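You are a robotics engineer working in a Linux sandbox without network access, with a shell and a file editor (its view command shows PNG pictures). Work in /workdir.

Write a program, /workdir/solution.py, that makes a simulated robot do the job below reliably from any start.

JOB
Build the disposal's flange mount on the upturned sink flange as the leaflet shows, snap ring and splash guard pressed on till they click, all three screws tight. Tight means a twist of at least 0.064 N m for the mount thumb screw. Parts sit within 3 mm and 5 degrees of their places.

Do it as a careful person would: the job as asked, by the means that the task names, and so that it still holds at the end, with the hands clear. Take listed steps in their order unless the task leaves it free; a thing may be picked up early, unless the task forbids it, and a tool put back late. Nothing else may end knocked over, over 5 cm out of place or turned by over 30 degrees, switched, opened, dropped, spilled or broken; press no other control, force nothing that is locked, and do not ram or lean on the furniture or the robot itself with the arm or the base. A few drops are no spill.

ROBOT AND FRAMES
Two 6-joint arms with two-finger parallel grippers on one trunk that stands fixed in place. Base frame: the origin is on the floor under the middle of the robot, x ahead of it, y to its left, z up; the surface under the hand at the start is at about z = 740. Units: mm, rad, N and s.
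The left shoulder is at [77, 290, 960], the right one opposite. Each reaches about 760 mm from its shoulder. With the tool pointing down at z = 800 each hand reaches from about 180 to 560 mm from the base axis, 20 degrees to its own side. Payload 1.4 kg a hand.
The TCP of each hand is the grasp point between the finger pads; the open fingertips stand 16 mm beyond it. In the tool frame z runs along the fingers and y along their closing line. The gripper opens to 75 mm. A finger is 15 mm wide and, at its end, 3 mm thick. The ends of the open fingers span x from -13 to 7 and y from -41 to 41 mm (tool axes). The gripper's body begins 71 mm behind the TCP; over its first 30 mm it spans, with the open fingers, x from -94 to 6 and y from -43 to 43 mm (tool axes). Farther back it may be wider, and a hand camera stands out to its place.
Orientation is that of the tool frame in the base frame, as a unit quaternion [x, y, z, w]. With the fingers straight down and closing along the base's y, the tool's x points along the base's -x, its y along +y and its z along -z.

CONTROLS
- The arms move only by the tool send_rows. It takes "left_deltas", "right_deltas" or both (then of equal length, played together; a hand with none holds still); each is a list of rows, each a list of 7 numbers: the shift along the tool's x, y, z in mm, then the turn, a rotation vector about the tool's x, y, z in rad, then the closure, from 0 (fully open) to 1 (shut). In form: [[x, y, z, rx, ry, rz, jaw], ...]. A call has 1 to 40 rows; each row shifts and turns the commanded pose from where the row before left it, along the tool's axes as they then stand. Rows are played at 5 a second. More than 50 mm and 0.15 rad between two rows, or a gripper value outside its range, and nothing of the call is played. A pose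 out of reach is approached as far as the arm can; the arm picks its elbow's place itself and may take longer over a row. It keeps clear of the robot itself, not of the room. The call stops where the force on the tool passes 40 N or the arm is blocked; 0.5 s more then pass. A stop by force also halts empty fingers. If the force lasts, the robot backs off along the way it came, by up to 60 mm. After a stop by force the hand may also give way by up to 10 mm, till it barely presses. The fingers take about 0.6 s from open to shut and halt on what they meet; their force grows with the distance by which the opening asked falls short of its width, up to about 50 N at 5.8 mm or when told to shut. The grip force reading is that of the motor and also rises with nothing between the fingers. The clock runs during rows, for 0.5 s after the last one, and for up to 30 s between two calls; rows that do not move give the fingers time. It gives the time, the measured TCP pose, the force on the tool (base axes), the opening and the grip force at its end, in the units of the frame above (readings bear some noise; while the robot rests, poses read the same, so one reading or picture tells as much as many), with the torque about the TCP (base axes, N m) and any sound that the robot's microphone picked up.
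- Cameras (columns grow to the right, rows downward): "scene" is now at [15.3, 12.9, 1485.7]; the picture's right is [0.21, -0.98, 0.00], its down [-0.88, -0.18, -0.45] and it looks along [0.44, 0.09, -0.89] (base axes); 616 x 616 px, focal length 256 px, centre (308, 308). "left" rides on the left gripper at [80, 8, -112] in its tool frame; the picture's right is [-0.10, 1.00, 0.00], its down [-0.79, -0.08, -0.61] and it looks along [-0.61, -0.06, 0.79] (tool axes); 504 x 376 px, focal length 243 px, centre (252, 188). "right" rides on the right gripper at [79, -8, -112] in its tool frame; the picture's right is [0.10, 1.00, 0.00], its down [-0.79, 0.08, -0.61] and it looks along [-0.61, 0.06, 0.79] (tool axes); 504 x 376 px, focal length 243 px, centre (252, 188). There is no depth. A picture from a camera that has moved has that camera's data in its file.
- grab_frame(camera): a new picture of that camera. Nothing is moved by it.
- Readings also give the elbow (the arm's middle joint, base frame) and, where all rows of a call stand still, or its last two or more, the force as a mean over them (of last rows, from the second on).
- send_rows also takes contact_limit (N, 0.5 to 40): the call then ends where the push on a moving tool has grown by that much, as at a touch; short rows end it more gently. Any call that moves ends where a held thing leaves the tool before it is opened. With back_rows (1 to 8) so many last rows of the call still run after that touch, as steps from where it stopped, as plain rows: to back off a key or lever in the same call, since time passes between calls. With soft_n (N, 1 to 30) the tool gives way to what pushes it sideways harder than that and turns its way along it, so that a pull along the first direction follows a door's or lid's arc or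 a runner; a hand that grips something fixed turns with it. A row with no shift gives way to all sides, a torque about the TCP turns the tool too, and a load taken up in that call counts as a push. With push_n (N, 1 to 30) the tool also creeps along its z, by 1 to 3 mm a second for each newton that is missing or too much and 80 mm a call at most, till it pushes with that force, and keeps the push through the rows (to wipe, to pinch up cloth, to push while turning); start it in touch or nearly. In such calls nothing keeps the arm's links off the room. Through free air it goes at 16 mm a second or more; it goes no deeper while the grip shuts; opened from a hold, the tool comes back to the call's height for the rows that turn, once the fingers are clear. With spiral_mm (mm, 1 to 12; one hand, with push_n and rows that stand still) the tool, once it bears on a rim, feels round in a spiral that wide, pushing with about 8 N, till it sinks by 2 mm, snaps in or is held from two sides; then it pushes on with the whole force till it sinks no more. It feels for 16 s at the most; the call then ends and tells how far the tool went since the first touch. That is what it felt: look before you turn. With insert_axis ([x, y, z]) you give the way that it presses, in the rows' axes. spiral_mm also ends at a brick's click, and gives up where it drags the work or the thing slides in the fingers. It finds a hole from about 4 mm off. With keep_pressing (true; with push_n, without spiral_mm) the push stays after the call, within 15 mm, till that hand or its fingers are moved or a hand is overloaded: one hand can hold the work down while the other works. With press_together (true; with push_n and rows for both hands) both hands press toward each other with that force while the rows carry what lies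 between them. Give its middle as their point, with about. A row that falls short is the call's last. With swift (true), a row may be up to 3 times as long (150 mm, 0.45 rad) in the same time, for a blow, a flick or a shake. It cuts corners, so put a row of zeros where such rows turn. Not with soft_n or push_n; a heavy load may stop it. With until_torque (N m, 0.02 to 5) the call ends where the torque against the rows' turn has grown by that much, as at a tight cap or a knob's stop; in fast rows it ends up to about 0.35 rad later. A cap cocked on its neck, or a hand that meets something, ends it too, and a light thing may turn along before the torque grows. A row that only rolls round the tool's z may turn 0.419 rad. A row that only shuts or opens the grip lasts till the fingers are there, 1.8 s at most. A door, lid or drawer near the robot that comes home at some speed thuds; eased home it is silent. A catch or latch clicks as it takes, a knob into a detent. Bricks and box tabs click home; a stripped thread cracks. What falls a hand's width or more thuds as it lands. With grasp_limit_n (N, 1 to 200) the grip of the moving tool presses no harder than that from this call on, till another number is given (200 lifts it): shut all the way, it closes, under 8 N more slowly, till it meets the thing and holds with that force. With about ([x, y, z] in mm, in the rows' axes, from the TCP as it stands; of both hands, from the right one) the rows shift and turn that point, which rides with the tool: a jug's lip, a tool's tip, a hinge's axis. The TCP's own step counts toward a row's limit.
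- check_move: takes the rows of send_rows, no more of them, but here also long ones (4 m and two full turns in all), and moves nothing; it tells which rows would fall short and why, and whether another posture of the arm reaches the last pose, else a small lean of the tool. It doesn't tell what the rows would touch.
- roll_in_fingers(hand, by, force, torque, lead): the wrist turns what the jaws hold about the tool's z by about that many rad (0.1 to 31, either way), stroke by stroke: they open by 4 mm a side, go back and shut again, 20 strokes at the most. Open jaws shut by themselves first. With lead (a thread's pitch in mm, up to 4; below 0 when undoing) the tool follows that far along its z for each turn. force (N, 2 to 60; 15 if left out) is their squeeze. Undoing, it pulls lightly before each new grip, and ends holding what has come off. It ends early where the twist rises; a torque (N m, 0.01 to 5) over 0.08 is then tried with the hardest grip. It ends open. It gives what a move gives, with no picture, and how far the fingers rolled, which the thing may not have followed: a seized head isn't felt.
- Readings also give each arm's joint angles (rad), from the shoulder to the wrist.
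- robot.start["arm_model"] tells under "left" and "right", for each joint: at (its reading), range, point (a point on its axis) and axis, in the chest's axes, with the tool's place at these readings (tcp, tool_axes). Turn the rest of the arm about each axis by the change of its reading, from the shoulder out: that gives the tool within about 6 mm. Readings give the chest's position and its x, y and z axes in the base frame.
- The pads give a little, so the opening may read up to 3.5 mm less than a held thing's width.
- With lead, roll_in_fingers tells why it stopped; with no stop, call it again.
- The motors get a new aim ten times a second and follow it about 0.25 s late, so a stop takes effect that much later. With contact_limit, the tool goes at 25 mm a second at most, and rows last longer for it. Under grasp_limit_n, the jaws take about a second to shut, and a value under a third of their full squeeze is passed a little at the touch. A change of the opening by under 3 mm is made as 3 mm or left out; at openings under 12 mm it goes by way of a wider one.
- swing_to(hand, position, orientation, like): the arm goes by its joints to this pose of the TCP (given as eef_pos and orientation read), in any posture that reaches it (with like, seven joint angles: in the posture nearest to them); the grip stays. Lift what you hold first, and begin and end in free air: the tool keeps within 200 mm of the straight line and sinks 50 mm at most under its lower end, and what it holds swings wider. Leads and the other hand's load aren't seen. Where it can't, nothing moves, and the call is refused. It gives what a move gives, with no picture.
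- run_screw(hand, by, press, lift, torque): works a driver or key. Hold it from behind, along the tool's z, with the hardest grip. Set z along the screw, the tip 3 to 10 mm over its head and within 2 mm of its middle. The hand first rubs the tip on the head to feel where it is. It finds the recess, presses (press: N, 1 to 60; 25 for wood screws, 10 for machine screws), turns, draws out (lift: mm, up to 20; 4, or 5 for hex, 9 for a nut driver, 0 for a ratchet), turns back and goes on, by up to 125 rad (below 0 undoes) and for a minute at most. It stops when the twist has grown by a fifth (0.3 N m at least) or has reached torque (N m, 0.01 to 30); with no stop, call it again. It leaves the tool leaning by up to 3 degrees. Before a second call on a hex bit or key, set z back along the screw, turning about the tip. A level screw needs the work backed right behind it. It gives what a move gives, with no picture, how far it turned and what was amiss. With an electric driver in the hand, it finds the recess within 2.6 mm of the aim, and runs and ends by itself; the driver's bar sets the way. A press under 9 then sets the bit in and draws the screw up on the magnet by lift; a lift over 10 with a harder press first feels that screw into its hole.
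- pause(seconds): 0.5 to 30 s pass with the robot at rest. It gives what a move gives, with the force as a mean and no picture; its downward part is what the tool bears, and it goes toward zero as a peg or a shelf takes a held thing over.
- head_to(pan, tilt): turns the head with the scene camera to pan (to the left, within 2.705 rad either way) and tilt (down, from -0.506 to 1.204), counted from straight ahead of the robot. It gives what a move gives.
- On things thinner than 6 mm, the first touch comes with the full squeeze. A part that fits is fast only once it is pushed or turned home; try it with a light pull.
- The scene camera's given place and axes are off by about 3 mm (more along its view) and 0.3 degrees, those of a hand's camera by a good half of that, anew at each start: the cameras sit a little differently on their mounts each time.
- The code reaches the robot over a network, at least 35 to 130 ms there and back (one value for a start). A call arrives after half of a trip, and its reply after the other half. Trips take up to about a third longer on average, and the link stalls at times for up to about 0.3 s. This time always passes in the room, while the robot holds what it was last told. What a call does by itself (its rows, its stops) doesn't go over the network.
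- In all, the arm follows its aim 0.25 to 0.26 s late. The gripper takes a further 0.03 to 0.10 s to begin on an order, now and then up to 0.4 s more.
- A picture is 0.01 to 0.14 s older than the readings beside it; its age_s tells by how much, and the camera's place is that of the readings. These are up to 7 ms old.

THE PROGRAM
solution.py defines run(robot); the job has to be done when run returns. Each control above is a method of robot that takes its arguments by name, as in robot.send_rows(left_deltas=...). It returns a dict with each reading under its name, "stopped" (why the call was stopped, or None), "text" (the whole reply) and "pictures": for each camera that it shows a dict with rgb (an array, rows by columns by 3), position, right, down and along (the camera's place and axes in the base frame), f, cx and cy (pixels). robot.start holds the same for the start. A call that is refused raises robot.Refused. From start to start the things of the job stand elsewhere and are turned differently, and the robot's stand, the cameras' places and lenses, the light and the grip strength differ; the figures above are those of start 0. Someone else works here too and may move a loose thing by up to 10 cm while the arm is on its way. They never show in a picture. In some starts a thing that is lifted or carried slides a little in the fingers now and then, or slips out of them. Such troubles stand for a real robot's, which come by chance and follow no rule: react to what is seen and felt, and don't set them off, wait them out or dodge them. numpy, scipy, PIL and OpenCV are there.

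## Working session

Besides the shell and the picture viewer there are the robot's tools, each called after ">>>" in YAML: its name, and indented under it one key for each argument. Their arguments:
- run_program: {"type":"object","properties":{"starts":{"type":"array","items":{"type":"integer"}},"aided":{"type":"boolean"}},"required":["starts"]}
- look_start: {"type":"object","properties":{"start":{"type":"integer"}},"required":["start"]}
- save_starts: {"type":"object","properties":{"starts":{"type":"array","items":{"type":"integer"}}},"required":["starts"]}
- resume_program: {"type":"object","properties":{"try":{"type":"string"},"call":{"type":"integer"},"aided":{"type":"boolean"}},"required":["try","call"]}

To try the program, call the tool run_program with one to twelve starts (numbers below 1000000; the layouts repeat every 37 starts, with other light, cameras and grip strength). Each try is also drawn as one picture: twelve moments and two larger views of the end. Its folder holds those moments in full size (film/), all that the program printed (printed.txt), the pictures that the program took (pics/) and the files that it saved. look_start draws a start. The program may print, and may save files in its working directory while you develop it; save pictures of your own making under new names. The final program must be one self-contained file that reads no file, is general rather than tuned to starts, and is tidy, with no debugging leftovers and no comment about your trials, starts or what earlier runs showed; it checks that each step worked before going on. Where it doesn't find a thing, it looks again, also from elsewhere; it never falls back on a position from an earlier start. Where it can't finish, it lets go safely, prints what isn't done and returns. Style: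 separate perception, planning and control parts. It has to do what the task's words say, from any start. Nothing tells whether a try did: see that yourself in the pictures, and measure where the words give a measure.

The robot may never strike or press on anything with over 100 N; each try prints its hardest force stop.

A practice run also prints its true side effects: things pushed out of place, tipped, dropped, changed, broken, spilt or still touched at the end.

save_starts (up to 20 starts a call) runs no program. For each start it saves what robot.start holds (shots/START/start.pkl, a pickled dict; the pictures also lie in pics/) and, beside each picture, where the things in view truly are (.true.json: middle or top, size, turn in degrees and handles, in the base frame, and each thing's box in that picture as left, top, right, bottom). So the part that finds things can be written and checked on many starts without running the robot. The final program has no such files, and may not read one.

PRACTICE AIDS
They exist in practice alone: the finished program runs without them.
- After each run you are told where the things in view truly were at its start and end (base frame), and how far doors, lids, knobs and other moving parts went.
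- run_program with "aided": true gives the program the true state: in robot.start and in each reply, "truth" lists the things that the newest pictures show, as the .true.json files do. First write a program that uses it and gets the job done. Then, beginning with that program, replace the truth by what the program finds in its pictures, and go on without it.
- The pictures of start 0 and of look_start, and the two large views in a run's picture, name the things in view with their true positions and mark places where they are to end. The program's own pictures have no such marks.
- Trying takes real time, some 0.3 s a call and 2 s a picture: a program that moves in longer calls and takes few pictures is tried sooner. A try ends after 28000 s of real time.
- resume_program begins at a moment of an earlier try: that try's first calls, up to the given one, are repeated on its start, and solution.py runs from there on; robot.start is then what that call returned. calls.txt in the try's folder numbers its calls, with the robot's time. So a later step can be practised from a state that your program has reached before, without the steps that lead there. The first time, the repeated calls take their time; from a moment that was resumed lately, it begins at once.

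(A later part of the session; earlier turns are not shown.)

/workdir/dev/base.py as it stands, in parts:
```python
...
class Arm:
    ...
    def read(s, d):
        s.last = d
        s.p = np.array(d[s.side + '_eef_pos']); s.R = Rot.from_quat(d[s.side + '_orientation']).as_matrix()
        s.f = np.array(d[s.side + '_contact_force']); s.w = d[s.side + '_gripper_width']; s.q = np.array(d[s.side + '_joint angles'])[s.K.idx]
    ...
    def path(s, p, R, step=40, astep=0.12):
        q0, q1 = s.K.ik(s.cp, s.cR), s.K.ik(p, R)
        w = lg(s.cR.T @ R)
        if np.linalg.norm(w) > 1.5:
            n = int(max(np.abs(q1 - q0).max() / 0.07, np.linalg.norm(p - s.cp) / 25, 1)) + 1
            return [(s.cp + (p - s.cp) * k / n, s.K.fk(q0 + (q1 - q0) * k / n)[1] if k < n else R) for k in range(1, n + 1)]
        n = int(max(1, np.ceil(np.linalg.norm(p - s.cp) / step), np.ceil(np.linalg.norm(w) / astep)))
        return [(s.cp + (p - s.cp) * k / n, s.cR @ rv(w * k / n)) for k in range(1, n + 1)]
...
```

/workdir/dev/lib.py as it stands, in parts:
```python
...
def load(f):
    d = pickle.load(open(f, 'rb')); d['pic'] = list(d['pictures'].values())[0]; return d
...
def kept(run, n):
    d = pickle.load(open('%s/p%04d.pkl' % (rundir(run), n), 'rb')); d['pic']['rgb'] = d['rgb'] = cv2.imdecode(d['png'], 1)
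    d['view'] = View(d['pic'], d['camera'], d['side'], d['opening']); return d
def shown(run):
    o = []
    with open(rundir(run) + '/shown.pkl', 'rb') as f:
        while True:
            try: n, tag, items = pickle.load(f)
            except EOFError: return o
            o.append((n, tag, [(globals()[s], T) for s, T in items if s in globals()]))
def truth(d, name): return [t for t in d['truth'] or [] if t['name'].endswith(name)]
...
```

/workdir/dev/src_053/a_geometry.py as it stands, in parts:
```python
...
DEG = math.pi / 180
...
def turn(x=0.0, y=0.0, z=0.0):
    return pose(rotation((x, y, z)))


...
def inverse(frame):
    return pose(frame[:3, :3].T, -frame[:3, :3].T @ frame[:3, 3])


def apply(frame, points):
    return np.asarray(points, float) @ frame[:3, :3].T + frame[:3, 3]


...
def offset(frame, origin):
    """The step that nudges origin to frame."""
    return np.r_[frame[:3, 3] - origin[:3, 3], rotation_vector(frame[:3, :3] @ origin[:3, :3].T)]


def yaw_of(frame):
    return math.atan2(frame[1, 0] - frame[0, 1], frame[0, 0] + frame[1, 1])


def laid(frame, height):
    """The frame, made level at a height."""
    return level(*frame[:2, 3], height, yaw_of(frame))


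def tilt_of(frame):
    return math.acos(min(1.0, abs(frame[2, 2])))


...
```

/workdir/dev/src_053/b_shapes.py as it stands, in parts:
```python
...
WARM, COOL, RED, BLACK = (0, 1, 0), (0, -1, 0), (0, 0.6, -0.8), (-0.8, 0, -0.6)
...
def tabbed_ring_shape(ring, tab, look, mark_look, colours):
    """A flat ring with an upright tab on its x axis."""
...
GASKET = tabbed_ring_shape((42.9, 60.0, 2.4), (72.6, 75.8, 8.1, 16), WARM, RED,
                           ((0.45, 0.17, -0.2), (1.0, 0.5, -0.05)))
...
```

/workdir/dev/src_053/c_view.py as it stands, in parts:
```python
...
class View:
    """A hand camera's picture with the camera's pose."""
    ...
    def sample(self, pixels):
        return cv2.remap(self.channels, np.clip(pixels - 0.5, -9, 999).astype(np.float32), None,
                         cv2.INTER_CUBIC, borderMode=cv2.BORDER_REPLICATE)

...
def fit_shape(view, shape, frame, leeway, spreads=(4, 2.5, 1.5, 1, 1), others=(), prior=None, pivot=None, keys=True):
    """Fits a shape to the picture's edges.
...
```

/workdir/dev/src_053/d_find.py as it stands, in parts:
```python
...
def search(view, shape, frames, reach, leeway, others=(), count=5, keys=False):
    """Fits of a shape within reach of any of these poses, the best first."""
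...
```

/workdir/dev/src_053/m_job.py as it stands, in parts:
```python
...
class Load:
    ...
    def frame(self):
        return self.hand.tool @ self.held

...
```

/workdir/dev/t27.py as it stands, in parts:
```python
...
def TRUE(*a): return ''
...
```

View /workdir/m.png

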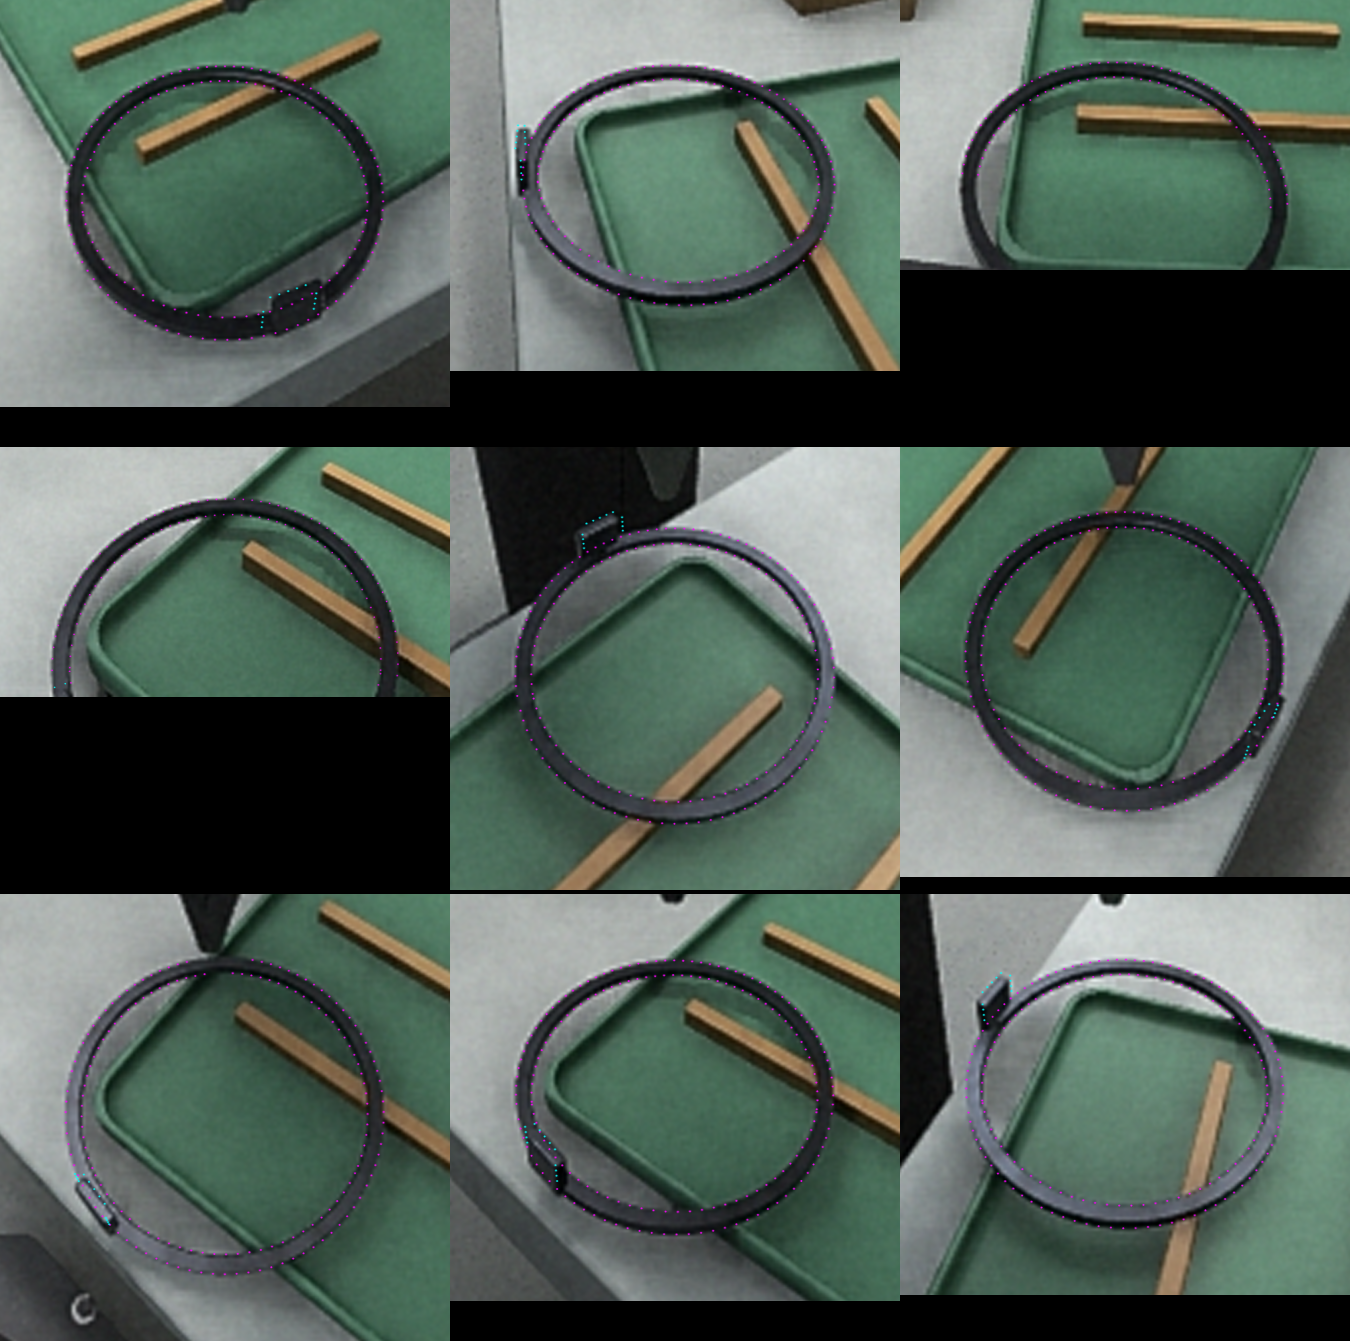

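```bash
cd /workdir && ls runs | sed 's/_.*//' | uniq -c | tail -16; cat > dev/s12.py <<'EOF'
import re,glob,sys,numpy as np
rows=[]
for f in sorted(sum((glob.glob('runs/%s_start*/out.txt'%r) for r in sys.argv[1:]),[])):
    cur=None
    for l in open(f):
        m=re.search(r'gripped (\S+)',l)
        if m: cur=dict(run=f.split('/')[1],open=float(m[1]),held=[],trouble=[],name=None,n=int(l.split()[0])); rows.append(cur); continue
        if cur is None: continue
        m=re.search(r'held (.*) open (\S+) sup (\S+) slid \[(.*?)\] ?(.*)',l)
        if m: cur['name']=m[1]; cur['held'].append(np.array(m[4].split(),float)); cur['true']=m[5]
        if 'TROUBLE' in l: cur['trouble'].append(l.split('TROUBLE')[1].strip())
        m=re.search(r'mounted (fiber gasket|snap ring) .*TRUE \(.* y(-?\d+) t',l)
        if m and m[1]==cur['name'] and 'yaw' not in cur: cur['yaw']=int(m[2])
        m=re.search(r' goal (\S+)',l)
        if m: cur['goal']=float(m[1])
        if 'CHECKPOINT' in l: cur=None
np.set_printoptions(precision=1,suppress=True,linewidth=200)
for name in('fiber gasket','snap ring'):
    for kind,test in (('flat',lambda o:o<7),('edge',lambda o:o>=7)):
        r=[x for x in rows if x['name']==name and test(x['open']) and 'goal' in x]
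        y=[x['yaw'] for x in r if 'yaw' in x]
        print(name,kind,len(r),'troubled',sum(bool(x['trouble']) for x in r),'yaw',dict(zip(*map(np.ndarray.tolist,np.unique(y,return_counts=True)))))
        for x in r:
            if x['trouble'] or abs(x.get('yaw',0))>=2 or abs(x['held'][0][4])>4: print('   ',x['run'],x['n'],x['open'],x['held'][0],x['held'][-1],x.get('yaw'),x['goal'],x['trouble'])
EOF
python3 dev/s12.py 046 047 048 049 050 051 052 053 055
```

```text
      8 040
      1 041
      1 042
      1 043
     10 044
      1 045
     12 046
     12 047
     12 048
      4 049
      8 050
     12 051
     12 052
     12 053
     12 054
      3 055
fiber gasket flat 71 troubled 6 yaw {-1: 14, 0: 45, 1: 10, 2: 2}
    049_start21 85 1.9 [ 0.6  0.2 -0.3 -0.2 -0.2 -0.8] [ 0.7  0.2 -0.4  0.   0.5 -0.3] 2 0.0 ['dropped for a test put_on']
    050_start21 85 2.0 [ 0.7 -0.4 -0.2 -0.3 -0.4 -0.7] [ 0.7 -0.5 -0.3  0.1  0.4 -0.4] 2 0.0 ['dropped for a test put_on']
    050_start28 119 2.2 [ 0.5 -0.2 -0.6  0.1 -1.2 -0.6] [ 0.3 -0.2 -0.6 -0.7  0.1 -0.8] 0 0.0 ['dropped for a test put_on']
    050_start30 91 1.9 [ 0.6  0.2 -1.1  0.7 -0.3  0.5] [ 0.4  0.3 -0.6 -0.   0.2 -0.2] 1 0.0 ['dropped for a test put_on']
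    050_start33 93 2.0 [-0.3 -0.4  0.8 -0.1  0.1  0. ] [-0.3 -0.2  0.2  0.5 -0.7  0.6] 1 0.0 ['dropped for a test put_on']
    050_start8 131 1.8 [ 0.3 -0.6  0.9 -0.2  0.5  0.3] [ 0.2 -0.3  0.6 -0.7  0.1 -0.5] 0 0.0 ['dropped for a test put_on']
fiber gasket edge 32 troubled 10 yaw {-180: 1, -2: 1, -1: 4, 0: 14, 1: 6, 4: 1, 6: 1}
    047_start29 85 14.8 [-5.2 -0.3  1.5 -0.7  5.7  0.5] [-0.6  0.6 -0.5 -0.5  0.5  0.8] -180 0.0 []
    049_start16 91 14.8 [-0.4 -0.7  0.2  1.  -0.2  0.3] [-0.3 -0.6  0.5  0.6  0.2  0.3] 0 0.0 ['dropped for a test put_on']
    049_start35 95 14.8 [-4.2 -0.2  2.3 -0.6  4.   0.1] [ 0.6  0.7 -0.5  1.  -0.3  0.3] 6 0.0 ['dropped for a test put_on']
    049_start7 88 14.6 [-0.8 -1.6 -1.6 -1.1  1.9 -1.1] [-0.6 -0.5 -1.3  0.6  1.8 -0.3] -1 0.0 ['dropped for a test put_on']
    050_start16 90 14.8 [-0.9  0.1 -1.4  0.7 -1.1 -0.1] [-0.9  0.2 -0.5  0.  -0.3 -0.1] 1 0.0 ['dropped for a test put_on']
    050_start35 94 14.8 [-4.6 -0.1  1.4  0.   4.1  0.9] [ 0.5  0.8 -0.3  1.3 -0.4  0.3] 4 0.0 ['dropped for a test put_on']
    050_start7 88 14.6 [-0.6 -1.2 -2.  -1.4  2.1 -0.3] [-0.5  0.  -1.9  0.6  2.4  0.7] -2 0.0 ['dropped for a test put_on']
    051_start106 122 14.9 [-0.2 -0.5  0.7  0.4  0.4 -0.1] [-0.2 -0.5  0.7  0.4  0.4 -0.1] None 0.0 ['the left hand was stopped move']
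    051_start109 88 15.0 [-3.9  0.5  2.2 -0.6  3.6  0.3] [-1.2  0.4 -2.6  0.6  2.3  0.2] None 0.0 ['the sink flange is no longer where it was see_load_over', 'the sink flange is no longer where it was see_load_over']
    051_start109 290 15.0 [-3.9  0.3  2.1 -0.7  3.6  0.3] [-2.2 -0.4 -5.2  0.1  4.4 -0.5] None 0.0 ['the fiber gasket would not go on put_on', 'the sink flange is no longer where it was see_load_over']
    052_start116 130 14.8 [-6.3 -0.   2.9 -0.2  6.   0.1] [ 0.1  0.1  0.2  0.1 -0.3  0.3] 0 0.0 []
    052_start146 87 14.9 [-4.7 -0.3  1.9 -0.1  4.9  0.3] [-0.1  0.6 -0.3  0.7 -0.1  0.8] 1 0.0 []
    055_start143 115 14.8 [-3.   0.8  1.5  2.5  4.7  0.4] [-0.1 -0.5  0.7 -1.8 -0.4 -0.5] 0 0.0 []
    055_start145 114 14.9 [ -5.2   0.9  36.5   1.9 -17.7   0.6] [ 0.2  0.1 -0.2  0.4 -0.1  0.3] None 315.0 ['the fiber gasket cannot be put on as it is held carry']
    055_start145 165 14.9 [-3.5 -1.6 -0.3 -0.9  5.9 -0.7] [-0.2 -0.2  0.8 -0.3 -0.6 -0.7] 0 0.0 []
snap ring flat 58 troubled 12 yaw {-59: 1, -7: 1, -5: 1, -4: 1, -3: 1, -2: 4, -1: 13, 0: 18, 1: 12, 2: 1, 3: 3, 5: 1}
    047_start16 267 2.8 [-1.4 -0.6 -0.2 -0.1 -0.2 -1.3] [-1.2 -0.3 -0.4  0.2 -0.5 -1.1] -2 0.0 []
    047_start24 253 2.8 [ 1.7  1.1 -0.8 -0.8 -0.1 -1.5] [ 1.7  1.5  0.  -1.  -0.4 -1.5] -2 0.0 []
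    047_start28 342 2.9 [-1.8  0.3 -0.2 -0.1 -0.1  1.6] [-2.   0.2 -0.3 -0.2 -0.6  1.7] -59 300.0 ['the right hand cannot reach [426.   9. 845.] settle']
    048_start32 300 3.0 [-3.6 -0.2 -0.2  0.  -0.3  3.3] [-3.9 -0.3  0.1  0.7  0.2  3.5] 3 0.0 []
    048_start36 307 2.9 [-5.3  0.2 -0.2  0.1 -0.6 -4.7] [-5.4 -0.3  0.2 -0.6 -0.5 -4.9] -4 0.0 []
    048_start8 316 2.7 [-1.4  0.1 -1.5 -0.5 -0.3  0.8] [-1.4  0.1 -1.6 -0.5 -0.3  0.8] None 0.0 ['the right hand cannot reach [475.  54. 873.] swing', 'the right hand cannot reach [475.  54. 873.] swing', 'the right hand cannot reach [475.  54. 873.] swing', 'the right hand cannot reach [475.  54. 873.] swing', 'the right hand cannot reach [475.  54. 873.] swing', 'the right hand cannot reach [475.  54. 873.] swing']
    049_start16 432 3.0 [-0.4 -0.2 -0.5 -0.1 -0.1 -0.3] [-0.4 -0.  -0.5 -0.1 -0.1 -0.3] -3 0.0 ['dropped for a test put_on']
    049_start21 453 2.9 [-3.8  0.6  0.2 -0.3 -0.  -3.5] [-4.1  0.4  0.6 -0.6 -0.3 -3.7] -5 0.0 ['dropped for a test put_on']
    049_start35 462 2.9 [-1.1 -0.1 -0.5 -0.3  0.   1. ] [-0.9 -0.3 -0.4 -0.4 -0.2  0.9] 3 0.0 ['dropped for a test put_on']
    050_start16 427 3.0 [ 0.1 -0.7  0.  -0.1  0.   0.1] [ 0.1 -0.4 -0.1 -0.   0.2  0.1] -7 0.0 ['dropped for a test put_on']
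    050_start21 382 2.9 [ 0.   0.6 -0.5  0.2 -0.1  0.1] [-0.1  0.3 -0.  -0.2 -0.2 -0.1] 1 0.0 ['dropped for a test put_on']
    050_start28 421 2.9 [ 0.7 -0.5 -0.   0.2 -0.2 -0.7] [ 0.9 -1.  -0.3 -0.2 -0.1 -0.8] -2 0.0 ['dropped for a test put_on', 'the snap ring did not click <lambda>']
    050_start30 1072 4.0 [ 1.1 -0.4  1.1  1.8 -1.  -1.5] [ 0.9 -0.5  0.3  1.8 -2.5 -1.8] 1 0.0 ['dropped for a test put_on']
    050_start33 476 2.9 [-0.6 -0.5 -1.7  0.2  0.3 -0.4] [-0.5 -0.4 -1.9  0.2 -0.  -0.2] 0 0.0 ['dropped for a test put_on']
    050_start35 384 2.9 [ 0.3  0.2 -0.5 -0.4 -0.2 -0.3] [ 0.4  0.1 -0.4 -0.5 -0.1 -0.4] 5 0.0 ['dropped for a test put_on']
    050_start8 459 2.7 [ 0.   1.2 -0.9 -0.7 -0.2 -0.1] [-0.3  1.2 -0.4 -0.7 -0.3  0.4] -1 0.0 ['dropped for a test put_on']
    051_start110 324 2.7 [-2.4  0.6  0.3 -0.3 -0.1 -2.2] [-2.5  0.5  0.1  0.2 -0.8 -2.2] -2 0.0 []
    052_start146 265 2.9 [-0.9  0.3 -1.1 -0.7  0.3  0.8] [-1.1  0.3 -0.8 -0.5  1.1  1.2] 2 0.0 []
    055_start143 275 2.8 [-2.6  0.5 -0.6  0.1 -0.3  2.3] [-2.4 -0.4 -2.  -2.7 -3.6  1.6] 3 0.0 []
snap ring edge 30 troubled 2 yaw {-2: 1, -1: 7, 0: 15, 1: 7}
    049_start7 557 12.7 [-0.  -0.4 -1.6 -0.8 -2.4  0.4] [-0.1 -0.6 -1.  -0.1 -0.6  0.6] 0 0.0 ['dropped for a test put_on']
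    050_start7 364 12.7 [-0.5 -0.5 -2.1 -0.3 -2.9  0.4] [-0.3 -0.7 -1.2  0.8 -0.9  0.5] -1 0.0 ['dropped for a test put_on']
    052_start121 308 12.8 [ 9.3 -0.4  9.9 -2.5 10.5  2.3] [ 9.1 -0.6 10.1 -1.8  9.9  1.8] 1 0.0 []
    053_start126 241 12.8 [-0.1 -0.1  0.1 -0.5  0.  -0. ] [-0.1  0.  -0.1 -0.6  0.   0.2] -2 0.0 []
```

```bash
cd /workdir && cat dev/vm.py | head -40; python3 dev/vm.py 3 c 055_start145 99 104 107 113 118 123 156 164 169
```

```text
"""vm.py cols mode(f=full, c=crop, r=raw full, z=raw crop) RUN sel... [RUN sel...]; sel = n | a:b | tag"""
exec(open('/workdir/dev/lib.py').read())
cols, mode = int(sys.argv[1]), sys.argv[2]; ims, labels = [], []
for a in sys.argv[3:]:
    if '_start' in a:
        run = a; S = shown(run); ns = sorted(int(f[-8:-4]) for f in glob.glob(rundir(run) + '/p[0-9]*.pkl')); continue
    if ':' in a: lo, hi = map(int, a.split(':')); sel = [n for n in ns if lo <= n <= hi]
    elif a.isdigit(): sel = [max(n for n in ns if n <= int(a))]
    else: sel = sorted({n for n, tag, _ in S if a in tag})
    for n in sel:
        d = kept(run, n); mine = [(t, i) for m, t, i in S if m == n]; items = {}
        for t, i in mine:
            for k, (s, T) in enumerate(i): items[(id(s), *(np.round(T[:2, 3] / 30) if s in (SCREW, SCREW_IN_SLEEVE) else ()))] = (s, T)
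        W = min(1000, 2000 // cols)
        im = overlay(d['view'], d['rgb'], list(items.values()), 3 if mode in 'cz' else 2, mode in 'cz', W, dot=0 if mode in 'rz' else 14) if mode != 'r' else cv2.resize(d['rgb'], None, fx=W / 504, fy=W / 504, interpolation=cv2.INTER_CUBIC)
        if mode == 'z':
            import itertools as _i
            px = np.vstack([np.zeros((0, 2))] + [d['view'].expect(s, T)[1] for s, T in items.values() if s is not BOARD or len(items) == 1]); im = d['rgb']
            if len(px): a_ = np.maximum(px.min(0) - 20, 0).astype(int); b_ = (px.max(0) + 20).astype(int); im = im[a_[1]:b_[1], a_[0]:b_[0]]
            k = W / max(im.shape[:2]); im = cv2.resize(im, None, fx=k, fy=k, interpolation=cv2.INTER_CUBIC)
        if mode in 'fr': im = im[:int(im.shape[0] * .8)]
        ims.append(im); labels.append('%s %d %s' % (run.split('_')[-1], n, mine[-1][0] if mine else ''))
sheet(ims, cols, labels=labels)
```

View /workdir/m.png

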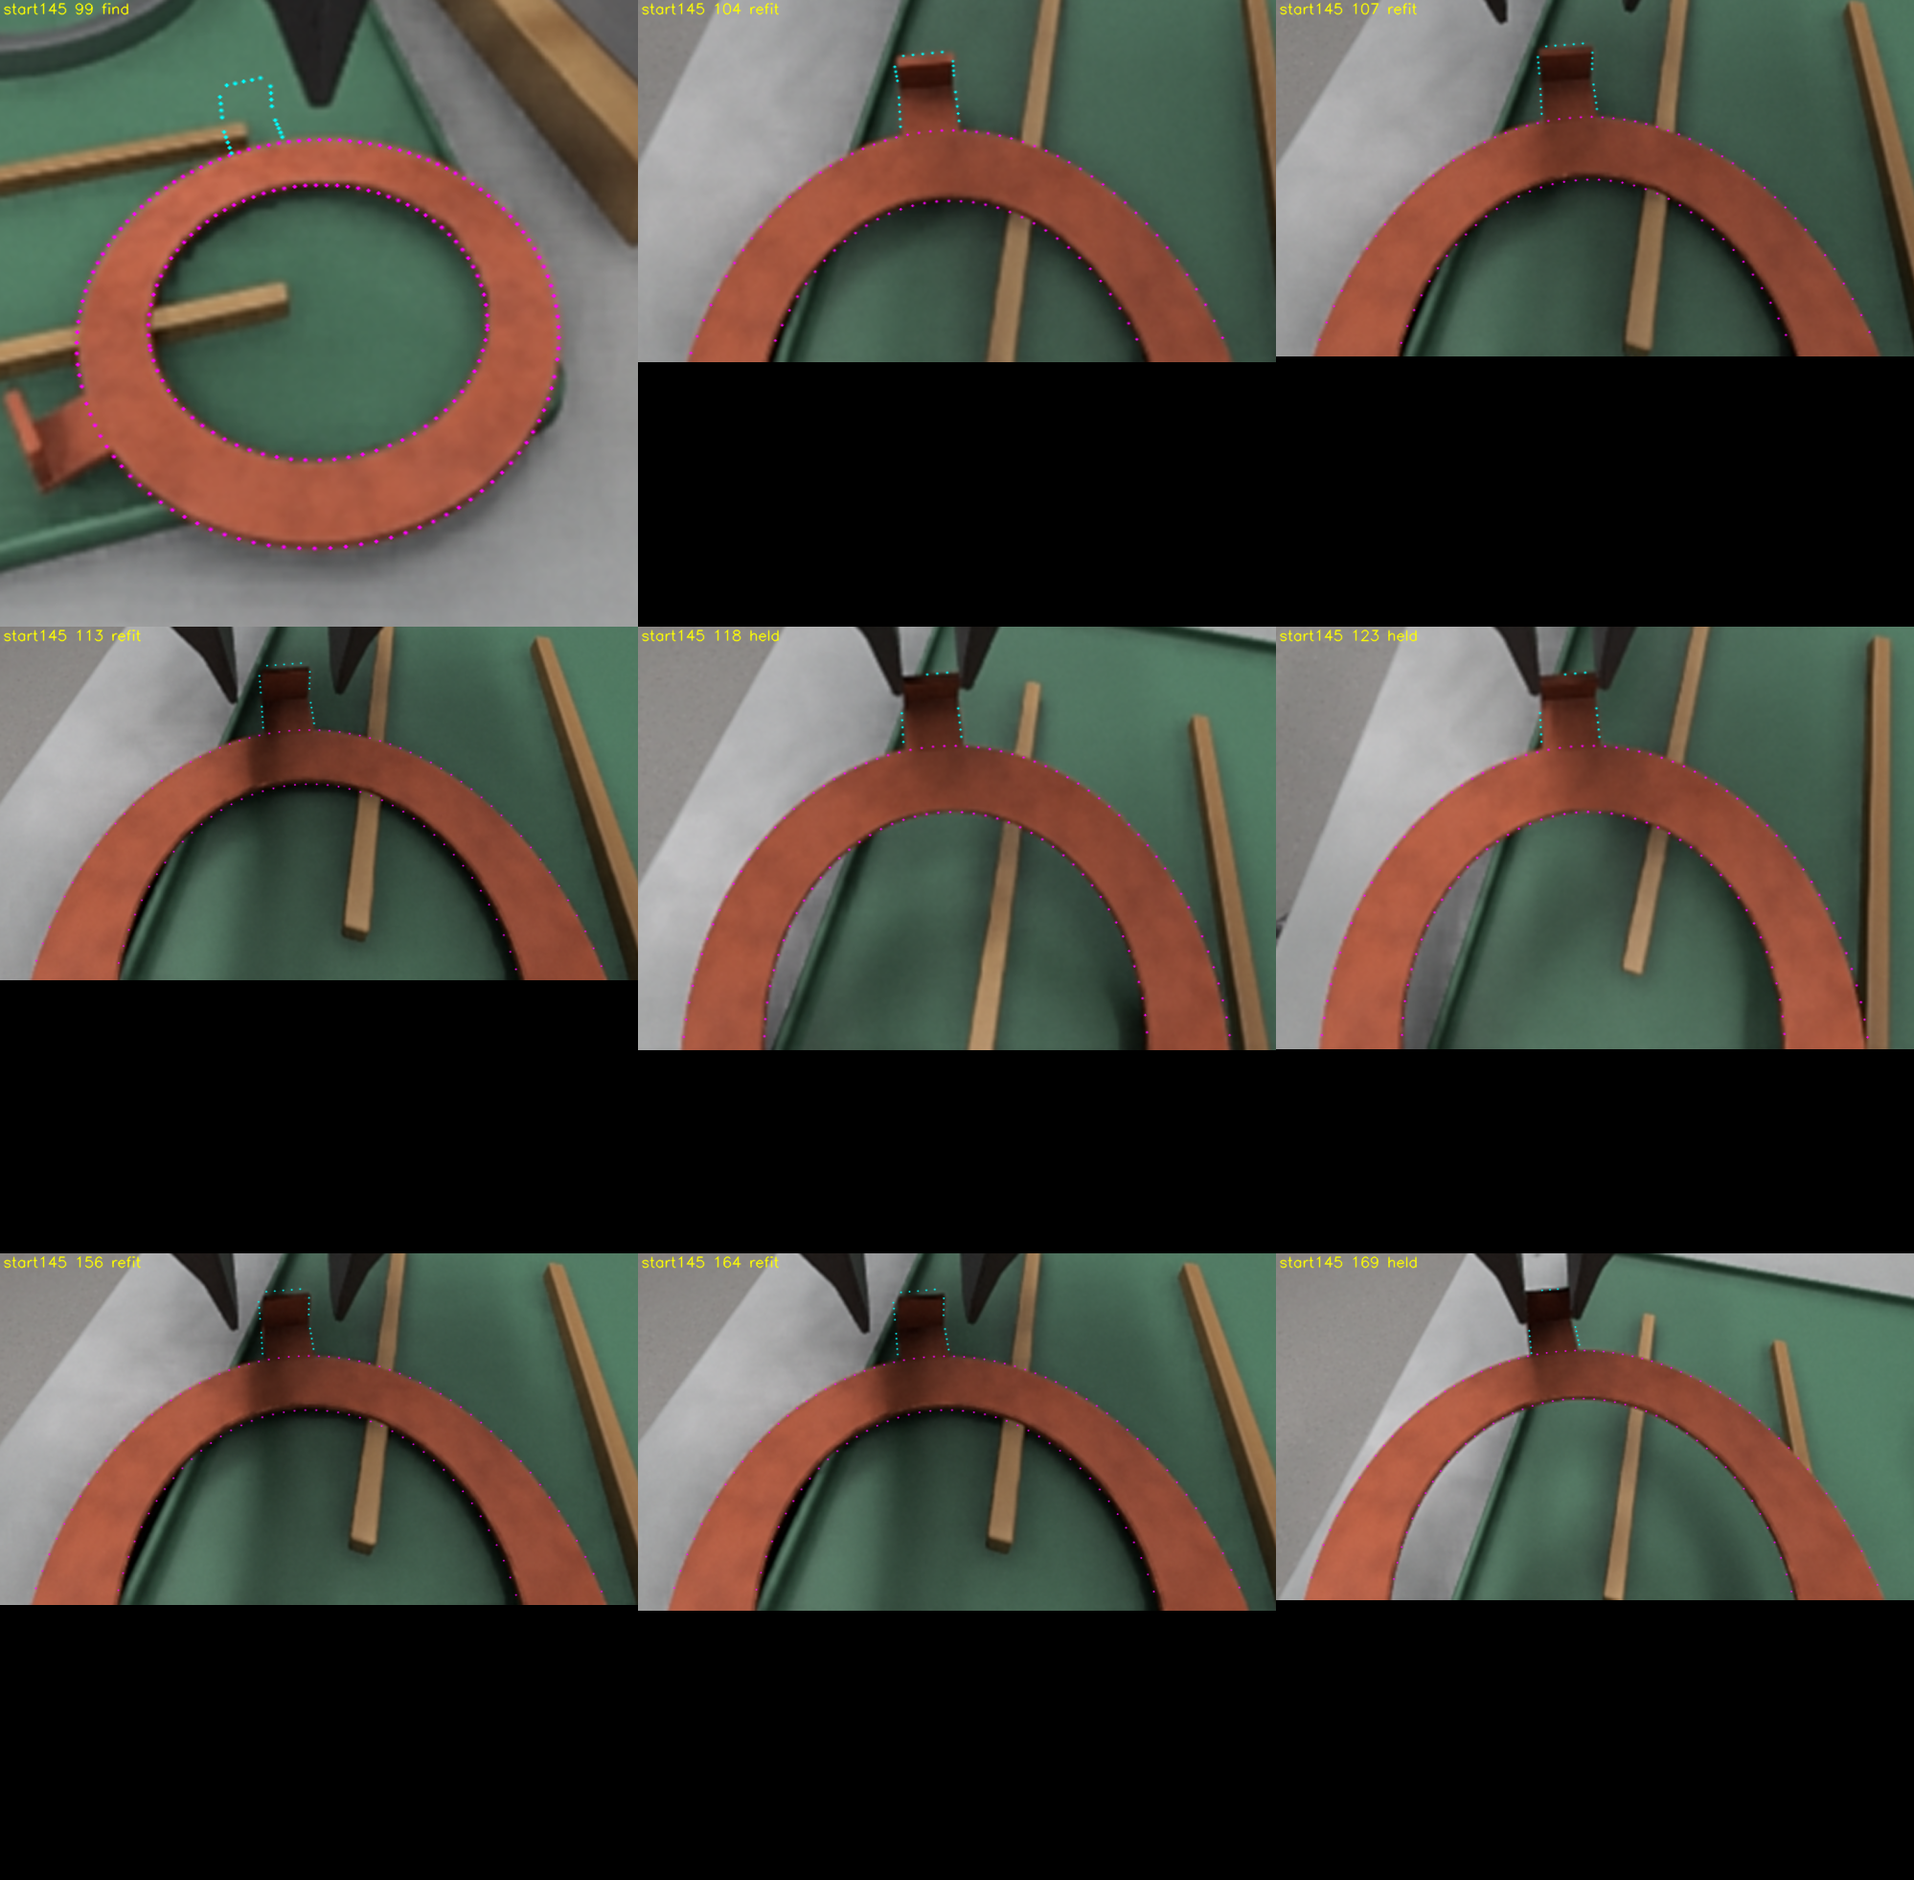

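```bash
cd /workdir && cat > dev/t28.py <<'EOF'
"""gasket refit chains: tilt and tab height against the truth"""
exec(open('/workdir/dev/lib.py').read())
import re
def SHOW(*a): pass
def TRUE(*a): return ''
if not os.path.exists('dev/gaskets.pkl'):
    C=[]
    for run in sorted(sum((glob.glob('runs/%s_start*'%r) for r in '046 047 048 051 052 053 055'.split()),[])):
        run=run.split('/')[1]; S=shown(run); chain=[]; found=None
        for n,t,i in S:
            if not i or i[0][0] is not GASKET: continue
            if t=='find': found=n,i[0][1]; chain=[]
            if t=='refit': chain.append((n,i[0][1]))
            if t=='held' and chain:
                ld=lambda n:{k:v for k,v in kept(run,n).items() if k in('png','camera','side','opening','tool','truth')}|{'pic':{k:v for k,v in kept(run,n)['pic'].items() if k!='rgb'}}
                C.append(dict(run=run,found=(found[1],ld(found[0])),chain=[(T,ld(m)) for m,T in chain],held=(i[0][1],ld(n)),n=n)); chain=[]
    pickle.dump(C,open('dev/gaskets.pkl','wb'))
C=pickle.load(open('dev/gaskets.pkl','rb'))
def V(d): return View(d['pic']|{'rgb':cv2.imdecode(d['png'],1)},d['camera'],d['side'],d['opening'])
C=[c for c in C if c['held'][1]['opening']>7 or hash(c['n'])%3==0]
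for c in C: c['views']=[V(c['found'][1])]+[V(d) for _,d in c['chain'][:3]]+[V(c['held'][1])]
K=[0.0]
_fe=View.find_edges
def find_edges(self,looks,pixels,out,spread):
    distance,w=_fe(self,looks,pixels,out,spread)
    if len(distance) and K[0]:
        b=self.sample(pixels[:,None]+(distance[:,None]+np.array([-2.5,2.0]))[...,None]*out[:,None])[...,0]
        distance=distance-K[0]*2*np.log(b[:,0]/b[:,1])*(looks[:,0]==0)*looks.any(1)
    return distance,w
View.find_edges=find_edges
def trial(k=0,ring=(42.9,60.0,2.4),tab=(72.6,75.8,8.1,16),look=WARM,verbose=False):
    K[0]=k; G=tabbed_ring_shape(ring,tab,look,RED,GASKET.skin[1:]); o=[]
    for c in C:
        T0=c['found'][0]; f=fit_shape(c['views'][0],G,T0,[10,10,6,.08,.08,.001],(2,1.5,1,1),prior=laid(T0,751),keys=False); s0=f.support; t0=tilt_of(f.frame)
        T=f.frame@turn(z=yaw_of(inverse(f.frame)@c['chain'][0][0])); first=T
        for v in c['views'][1:-1]: f=fit_shape(v,G,T,[4,4,6,.08,.08,.06]); T=f.frame
        tr=truth(c['chain'][0][1],'gasket'); tt=tr[0]['tilt'] if tr else np.nan
        d=c['held'][1]; h=fit_shape(c['views'][-1],G,c['held'][0],[4,4,4,.1,.1,.1])
        g=inverse(c['chain'][min(2,len(c['chain'])-1)][1]['tool'])@T; hh=inverse(d['tool'])@h.frame
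        o.append([d['opening']>7,s0,f.support,h.support,t0/DEG-tt,tilt_of(T)/DEG-tt,(apply(T,(74,0,8))-apply(first,(74,0,8)))[2],offset(hh,g)[4]/DEG,(apply(hh,(74,0,8))-apply(g,(74,0,8)))[2]])
        if verbose: print(c['run'],c['n'],np.round(o[-1],2))
    o=np.array(o,float); print(k,ring,tab,look)
    for e in(0,1):
        w=o[o[:,0]==e][:,1:]; print('   edge' if e else '   flat',len(w),'mean',np.nanmean(w,0),'rms',np.sqrt(np.nanmean(w**2,0))[3:],'p90',np.nanpercentile(np.abs(w),90,axis=0)[3:],flush=True)
if __name__=='__main__':
    print('cols: sup find, refit, held | tilt err find, refit | tab z refit-find | held-refit pitch, tab z'); exec(sys.argv[1])
EOF
timeout 570 python3 dev/t28.py "trial(); trial(.3); trial(.5); trial(.7)"
```

```text
cols: sup find, refit, held | tilt err find, refit | tab z refit-find | held-refit pitch, tab z
0 (42.9, 60.0, 2.4) (72.6, 75.8, 8.1, 16) (0, 1, 0)
   flat 16 mean [ 0.66  0.73  0.83  0.5   0.12 -3.3   0.23 -0.95] rms [1.04 0.44 3.53 0.41 1.47] p90 [1.69 0.71 4.93 0.63 2.43]
   edge 28 mean [0.69 0.73 0.85 0.53 1.89 0.62 2.59 5.97] rms [1.13 2.37 2.23 5.27 7.02] p90 [ 1.34  3.67  3.36  6.63 10.8 ]
0.3 (42.9, 60.0, 2.4) (72.6, 75.8, 8.1, 16) (0, 1, 0)
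   flat 16 mean [ 0.7   0.75  0.86  0.35  0.12 -2.91  0.18 -0.81] rms [0.87 0.4  3.07 0.39 1.33] p90 [1.32 0.6  4.15 0.61 2.27]
   edge 28 mean [ 0.74  0.75  0.87  0.41  1.33 -0.23  1.72  4.4 ] rms [0.84 1.78 2.07 4.8  5.71] p90 [1.18 2.91 3.61 5.71 9.56]
0.5 (42.9, 60.0, 2.4) (72.6, 75.8, 8.1, 16) (0, 1, 0)
   flat 16 mean [ 0.74  0.76  0.87  0.25  0.11 -2.67  0.14 -0.72] rms [0.76 0.37 2.78 0.36 1.28] p90 [1.08 0.55 3.74 0.58 2.08]
   edge 28 mean [ 0.77  0.76  0.88  0.31  1.09 -0.53  1.3   3.55] rms [0.74 1.5  2.13 4.61 5.04] p90 [1.05 2.5  3.51 5.24 8.71]
0.7 (42.9, 60.0, 2.4) (72.6, 75.8, 8.1, 16) (0, 1, 0)
   flat 16 mean [ 0.78  0.77  0.89  0.18  0.09 -2.43  0.11 -0.69] rms [0.59 0.36 2.52 0.34 1.24] p90 [0.82 0.5  3.4  0.53 2.08]
   edge 28 mean [ 0.81  0.77  0.89  0.22  0.88 -0.58  0.85  2.92] rms [0.64 1.22 1.9  4.46 4.5 ] p90 [0.88 2.1  3.62 4.65 8.  ]
```

```bash
cd /workdir && ls && wc -l src/* && cat mk.sh final.sh && cat dev/t28.py
```

```text
__pycache__
dev
final.sh
m.png
m1.png
m2.png
mk.sh
pics
runs
shots
solution.py
src
start0
    91 src/a_geometry.py
   241 src/b_shapes.py
   167 src/c_view.py
   205 src/d_find.py
   161 src/e_bench.py
   154 src/g_arm.py
   344 src/h_plan.py
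   213 src/k_hand.py
   333 src/m_job.py
   381 src/n_steps.py
  2290 total
#!/bin/sh
# mk.sh [STOP [RESUME]] : development build
cd /workdir; cat src/[a-y]_*.py dev/devtools.py > solution.py
echo "STOP = ${1:-99}; RESUME = '${2}'" >> solution.py
[ -n "$3" ] && cat "$3" >> solution.py
python3 -m py_compile solution.py && echo built
#!/bin/sh
# final build: no development lines
cd /workdir; cat src/[a-y]_*.py | grep -v '# dev$' | sed 's/^\( *\)# final: /\1/' > ${1:-solution.py}
python3 -m py_compile ${1:-solution.py} && echo built final
"""gasket refit chains: tilt and tab height against the truth"""
exec(open('/workdir/dev/lib.py').read())
import re
def SHOW(*a): pass
def TRUE(*a): return ''
if not os.path.exists('dev/gaskets.pkl'):
    C=[]
    for run in sorted(sum((glob.glob('runs/%s_start*'%r) for r in '046 047 048 051 052 053 055'.split()),[])):
        run=run.split('/')[1]; S=shown(run); chain=[]; found=None
        for n,t,i in S:
            if not i or i[0][0] is not GASKET: continue
            if t=='find': found=n,i[0][1]; chain=[]
            if t=='refit': chain.append((n,i[0][1]))
            if t=='held' and chain:
                ld=lambda n:{k:v for k,v in kept(run,n).items() if k in('png','camera','side','opening','tool','truth')}|{'pic':{k:v for k,v in kept(run,n)['pic'].items() if k!='rgb'}}
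                C.append(dict(run=run,found=(found[1],ld(found[0])),chain=[(T,ld(m)) for m,T in chain],held=(i[0][1],ld(n)),n=n)); chain=[]
    pickle.dump(C,open('dev/gaskets.pkl','wb'))
C=pickle.load(open('dev/gaskets.pkl','rb'))
def V(d): return View(d['pic']|{'rgb':cv2.imdecode(d['png'],1)},d['camera'],d['side'],d['opening'])
C=[c for c in C if c['held'][1]['opening']>7 or hash(c['n'])%3==0]
for c in C: c['views']=[V(c['found'][1])]+[V(d) for _,d in c['chain'][:3]]+[V(c['held'][1])]
K=[0.0]
_fe=View.find_edges
def find_edges(self,looks,pixels,out,spread):
    distance,w=_fe(self,looks,pixels,out,spread)
    if len(distance) and K[0]:
        b=self.sample(pixels[:,None]+(distance[:,None]+np.array([-2.5,2.0]))[...,None]*out[:,None])[...,0]
        distance=distance-K[0]*2*np.log(b[:,0]/b[:,1])*(looks[:,0]==0)*looks.any(1)
    return distance,w
View.find_edges=find_edges
def trial(k=0,ring=(42.9,60.0,2.4),tab=(72.6,75.8,8.1,16),look=WARM,verbose=False):
    K[0]=k; G=tabbed_ring_shape(ring,tab,look,RED,GASKET.skin[1:]); o=[]
    for c in C:
        T0=c['found'][0]; f=fit_shape(c['views'][0],G,T0,[10,10,6,.08,.08,.001],(2,1.5,1,1),prior=laid(T0,751),keys=False); s0=f.support; t0=tilt_of(f.frame)
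        T=f.frame@turn(z=yaw_of(inverse(f.frame)@c['chain'][0][0])); first=T
        for v in c['views'][1:-1]: f=fit_shape(v,G,T,[4,4,6,.08,.08,.06]); T=f.frame
        tr=truth(c['chain'][0][1],'gasket'); tt=tr[0]['tilt'] if tr else np.nan
        d=c['held'][1]; h=fit_shape(c['views'][-1],G,c['held'][0],[4,4,4,.1,.1,.1])
        g=inverse(c['chain'][min(2,len(c['chain'])-1)][1]['tool'])@T; hh=inverse(d['tool'])@h.frame
        o.append([d['opening']>7,s0,f.support,h.support,t0/DEG-tt,tilt_of(T)/DEG-tt,(apply(T,(74,0,8))-apply(first,(74,0,8)))[2],offset(hh,g)[4]/DEG,(apply(hh,(74,0,8))-apply(g,(74,0,8)))[2]])
        if verbose: print(c['run'],c['n'],np.round(o[-1],2))
    o=np.array(o,float); print(k,ring,tab,look)
    for e in(0,1):
        w=o[o[:,0]==e][:,1:]; print('   edge' if e else '   flat',len(w),'mean',np.nanmean(w,0),'rms',np.sqrt(np.nanmean(w**2,0))[3:],'p90',np.nanpercentile(np.abs(w),90,axis=0)[3:],flush=True)
if __name__=='__main__':
    print('cols: sup find, refit, held | tilt err find, refit | tab z refit-find | held-refit pitch, tab z'); exec(sys.argv[1])
```

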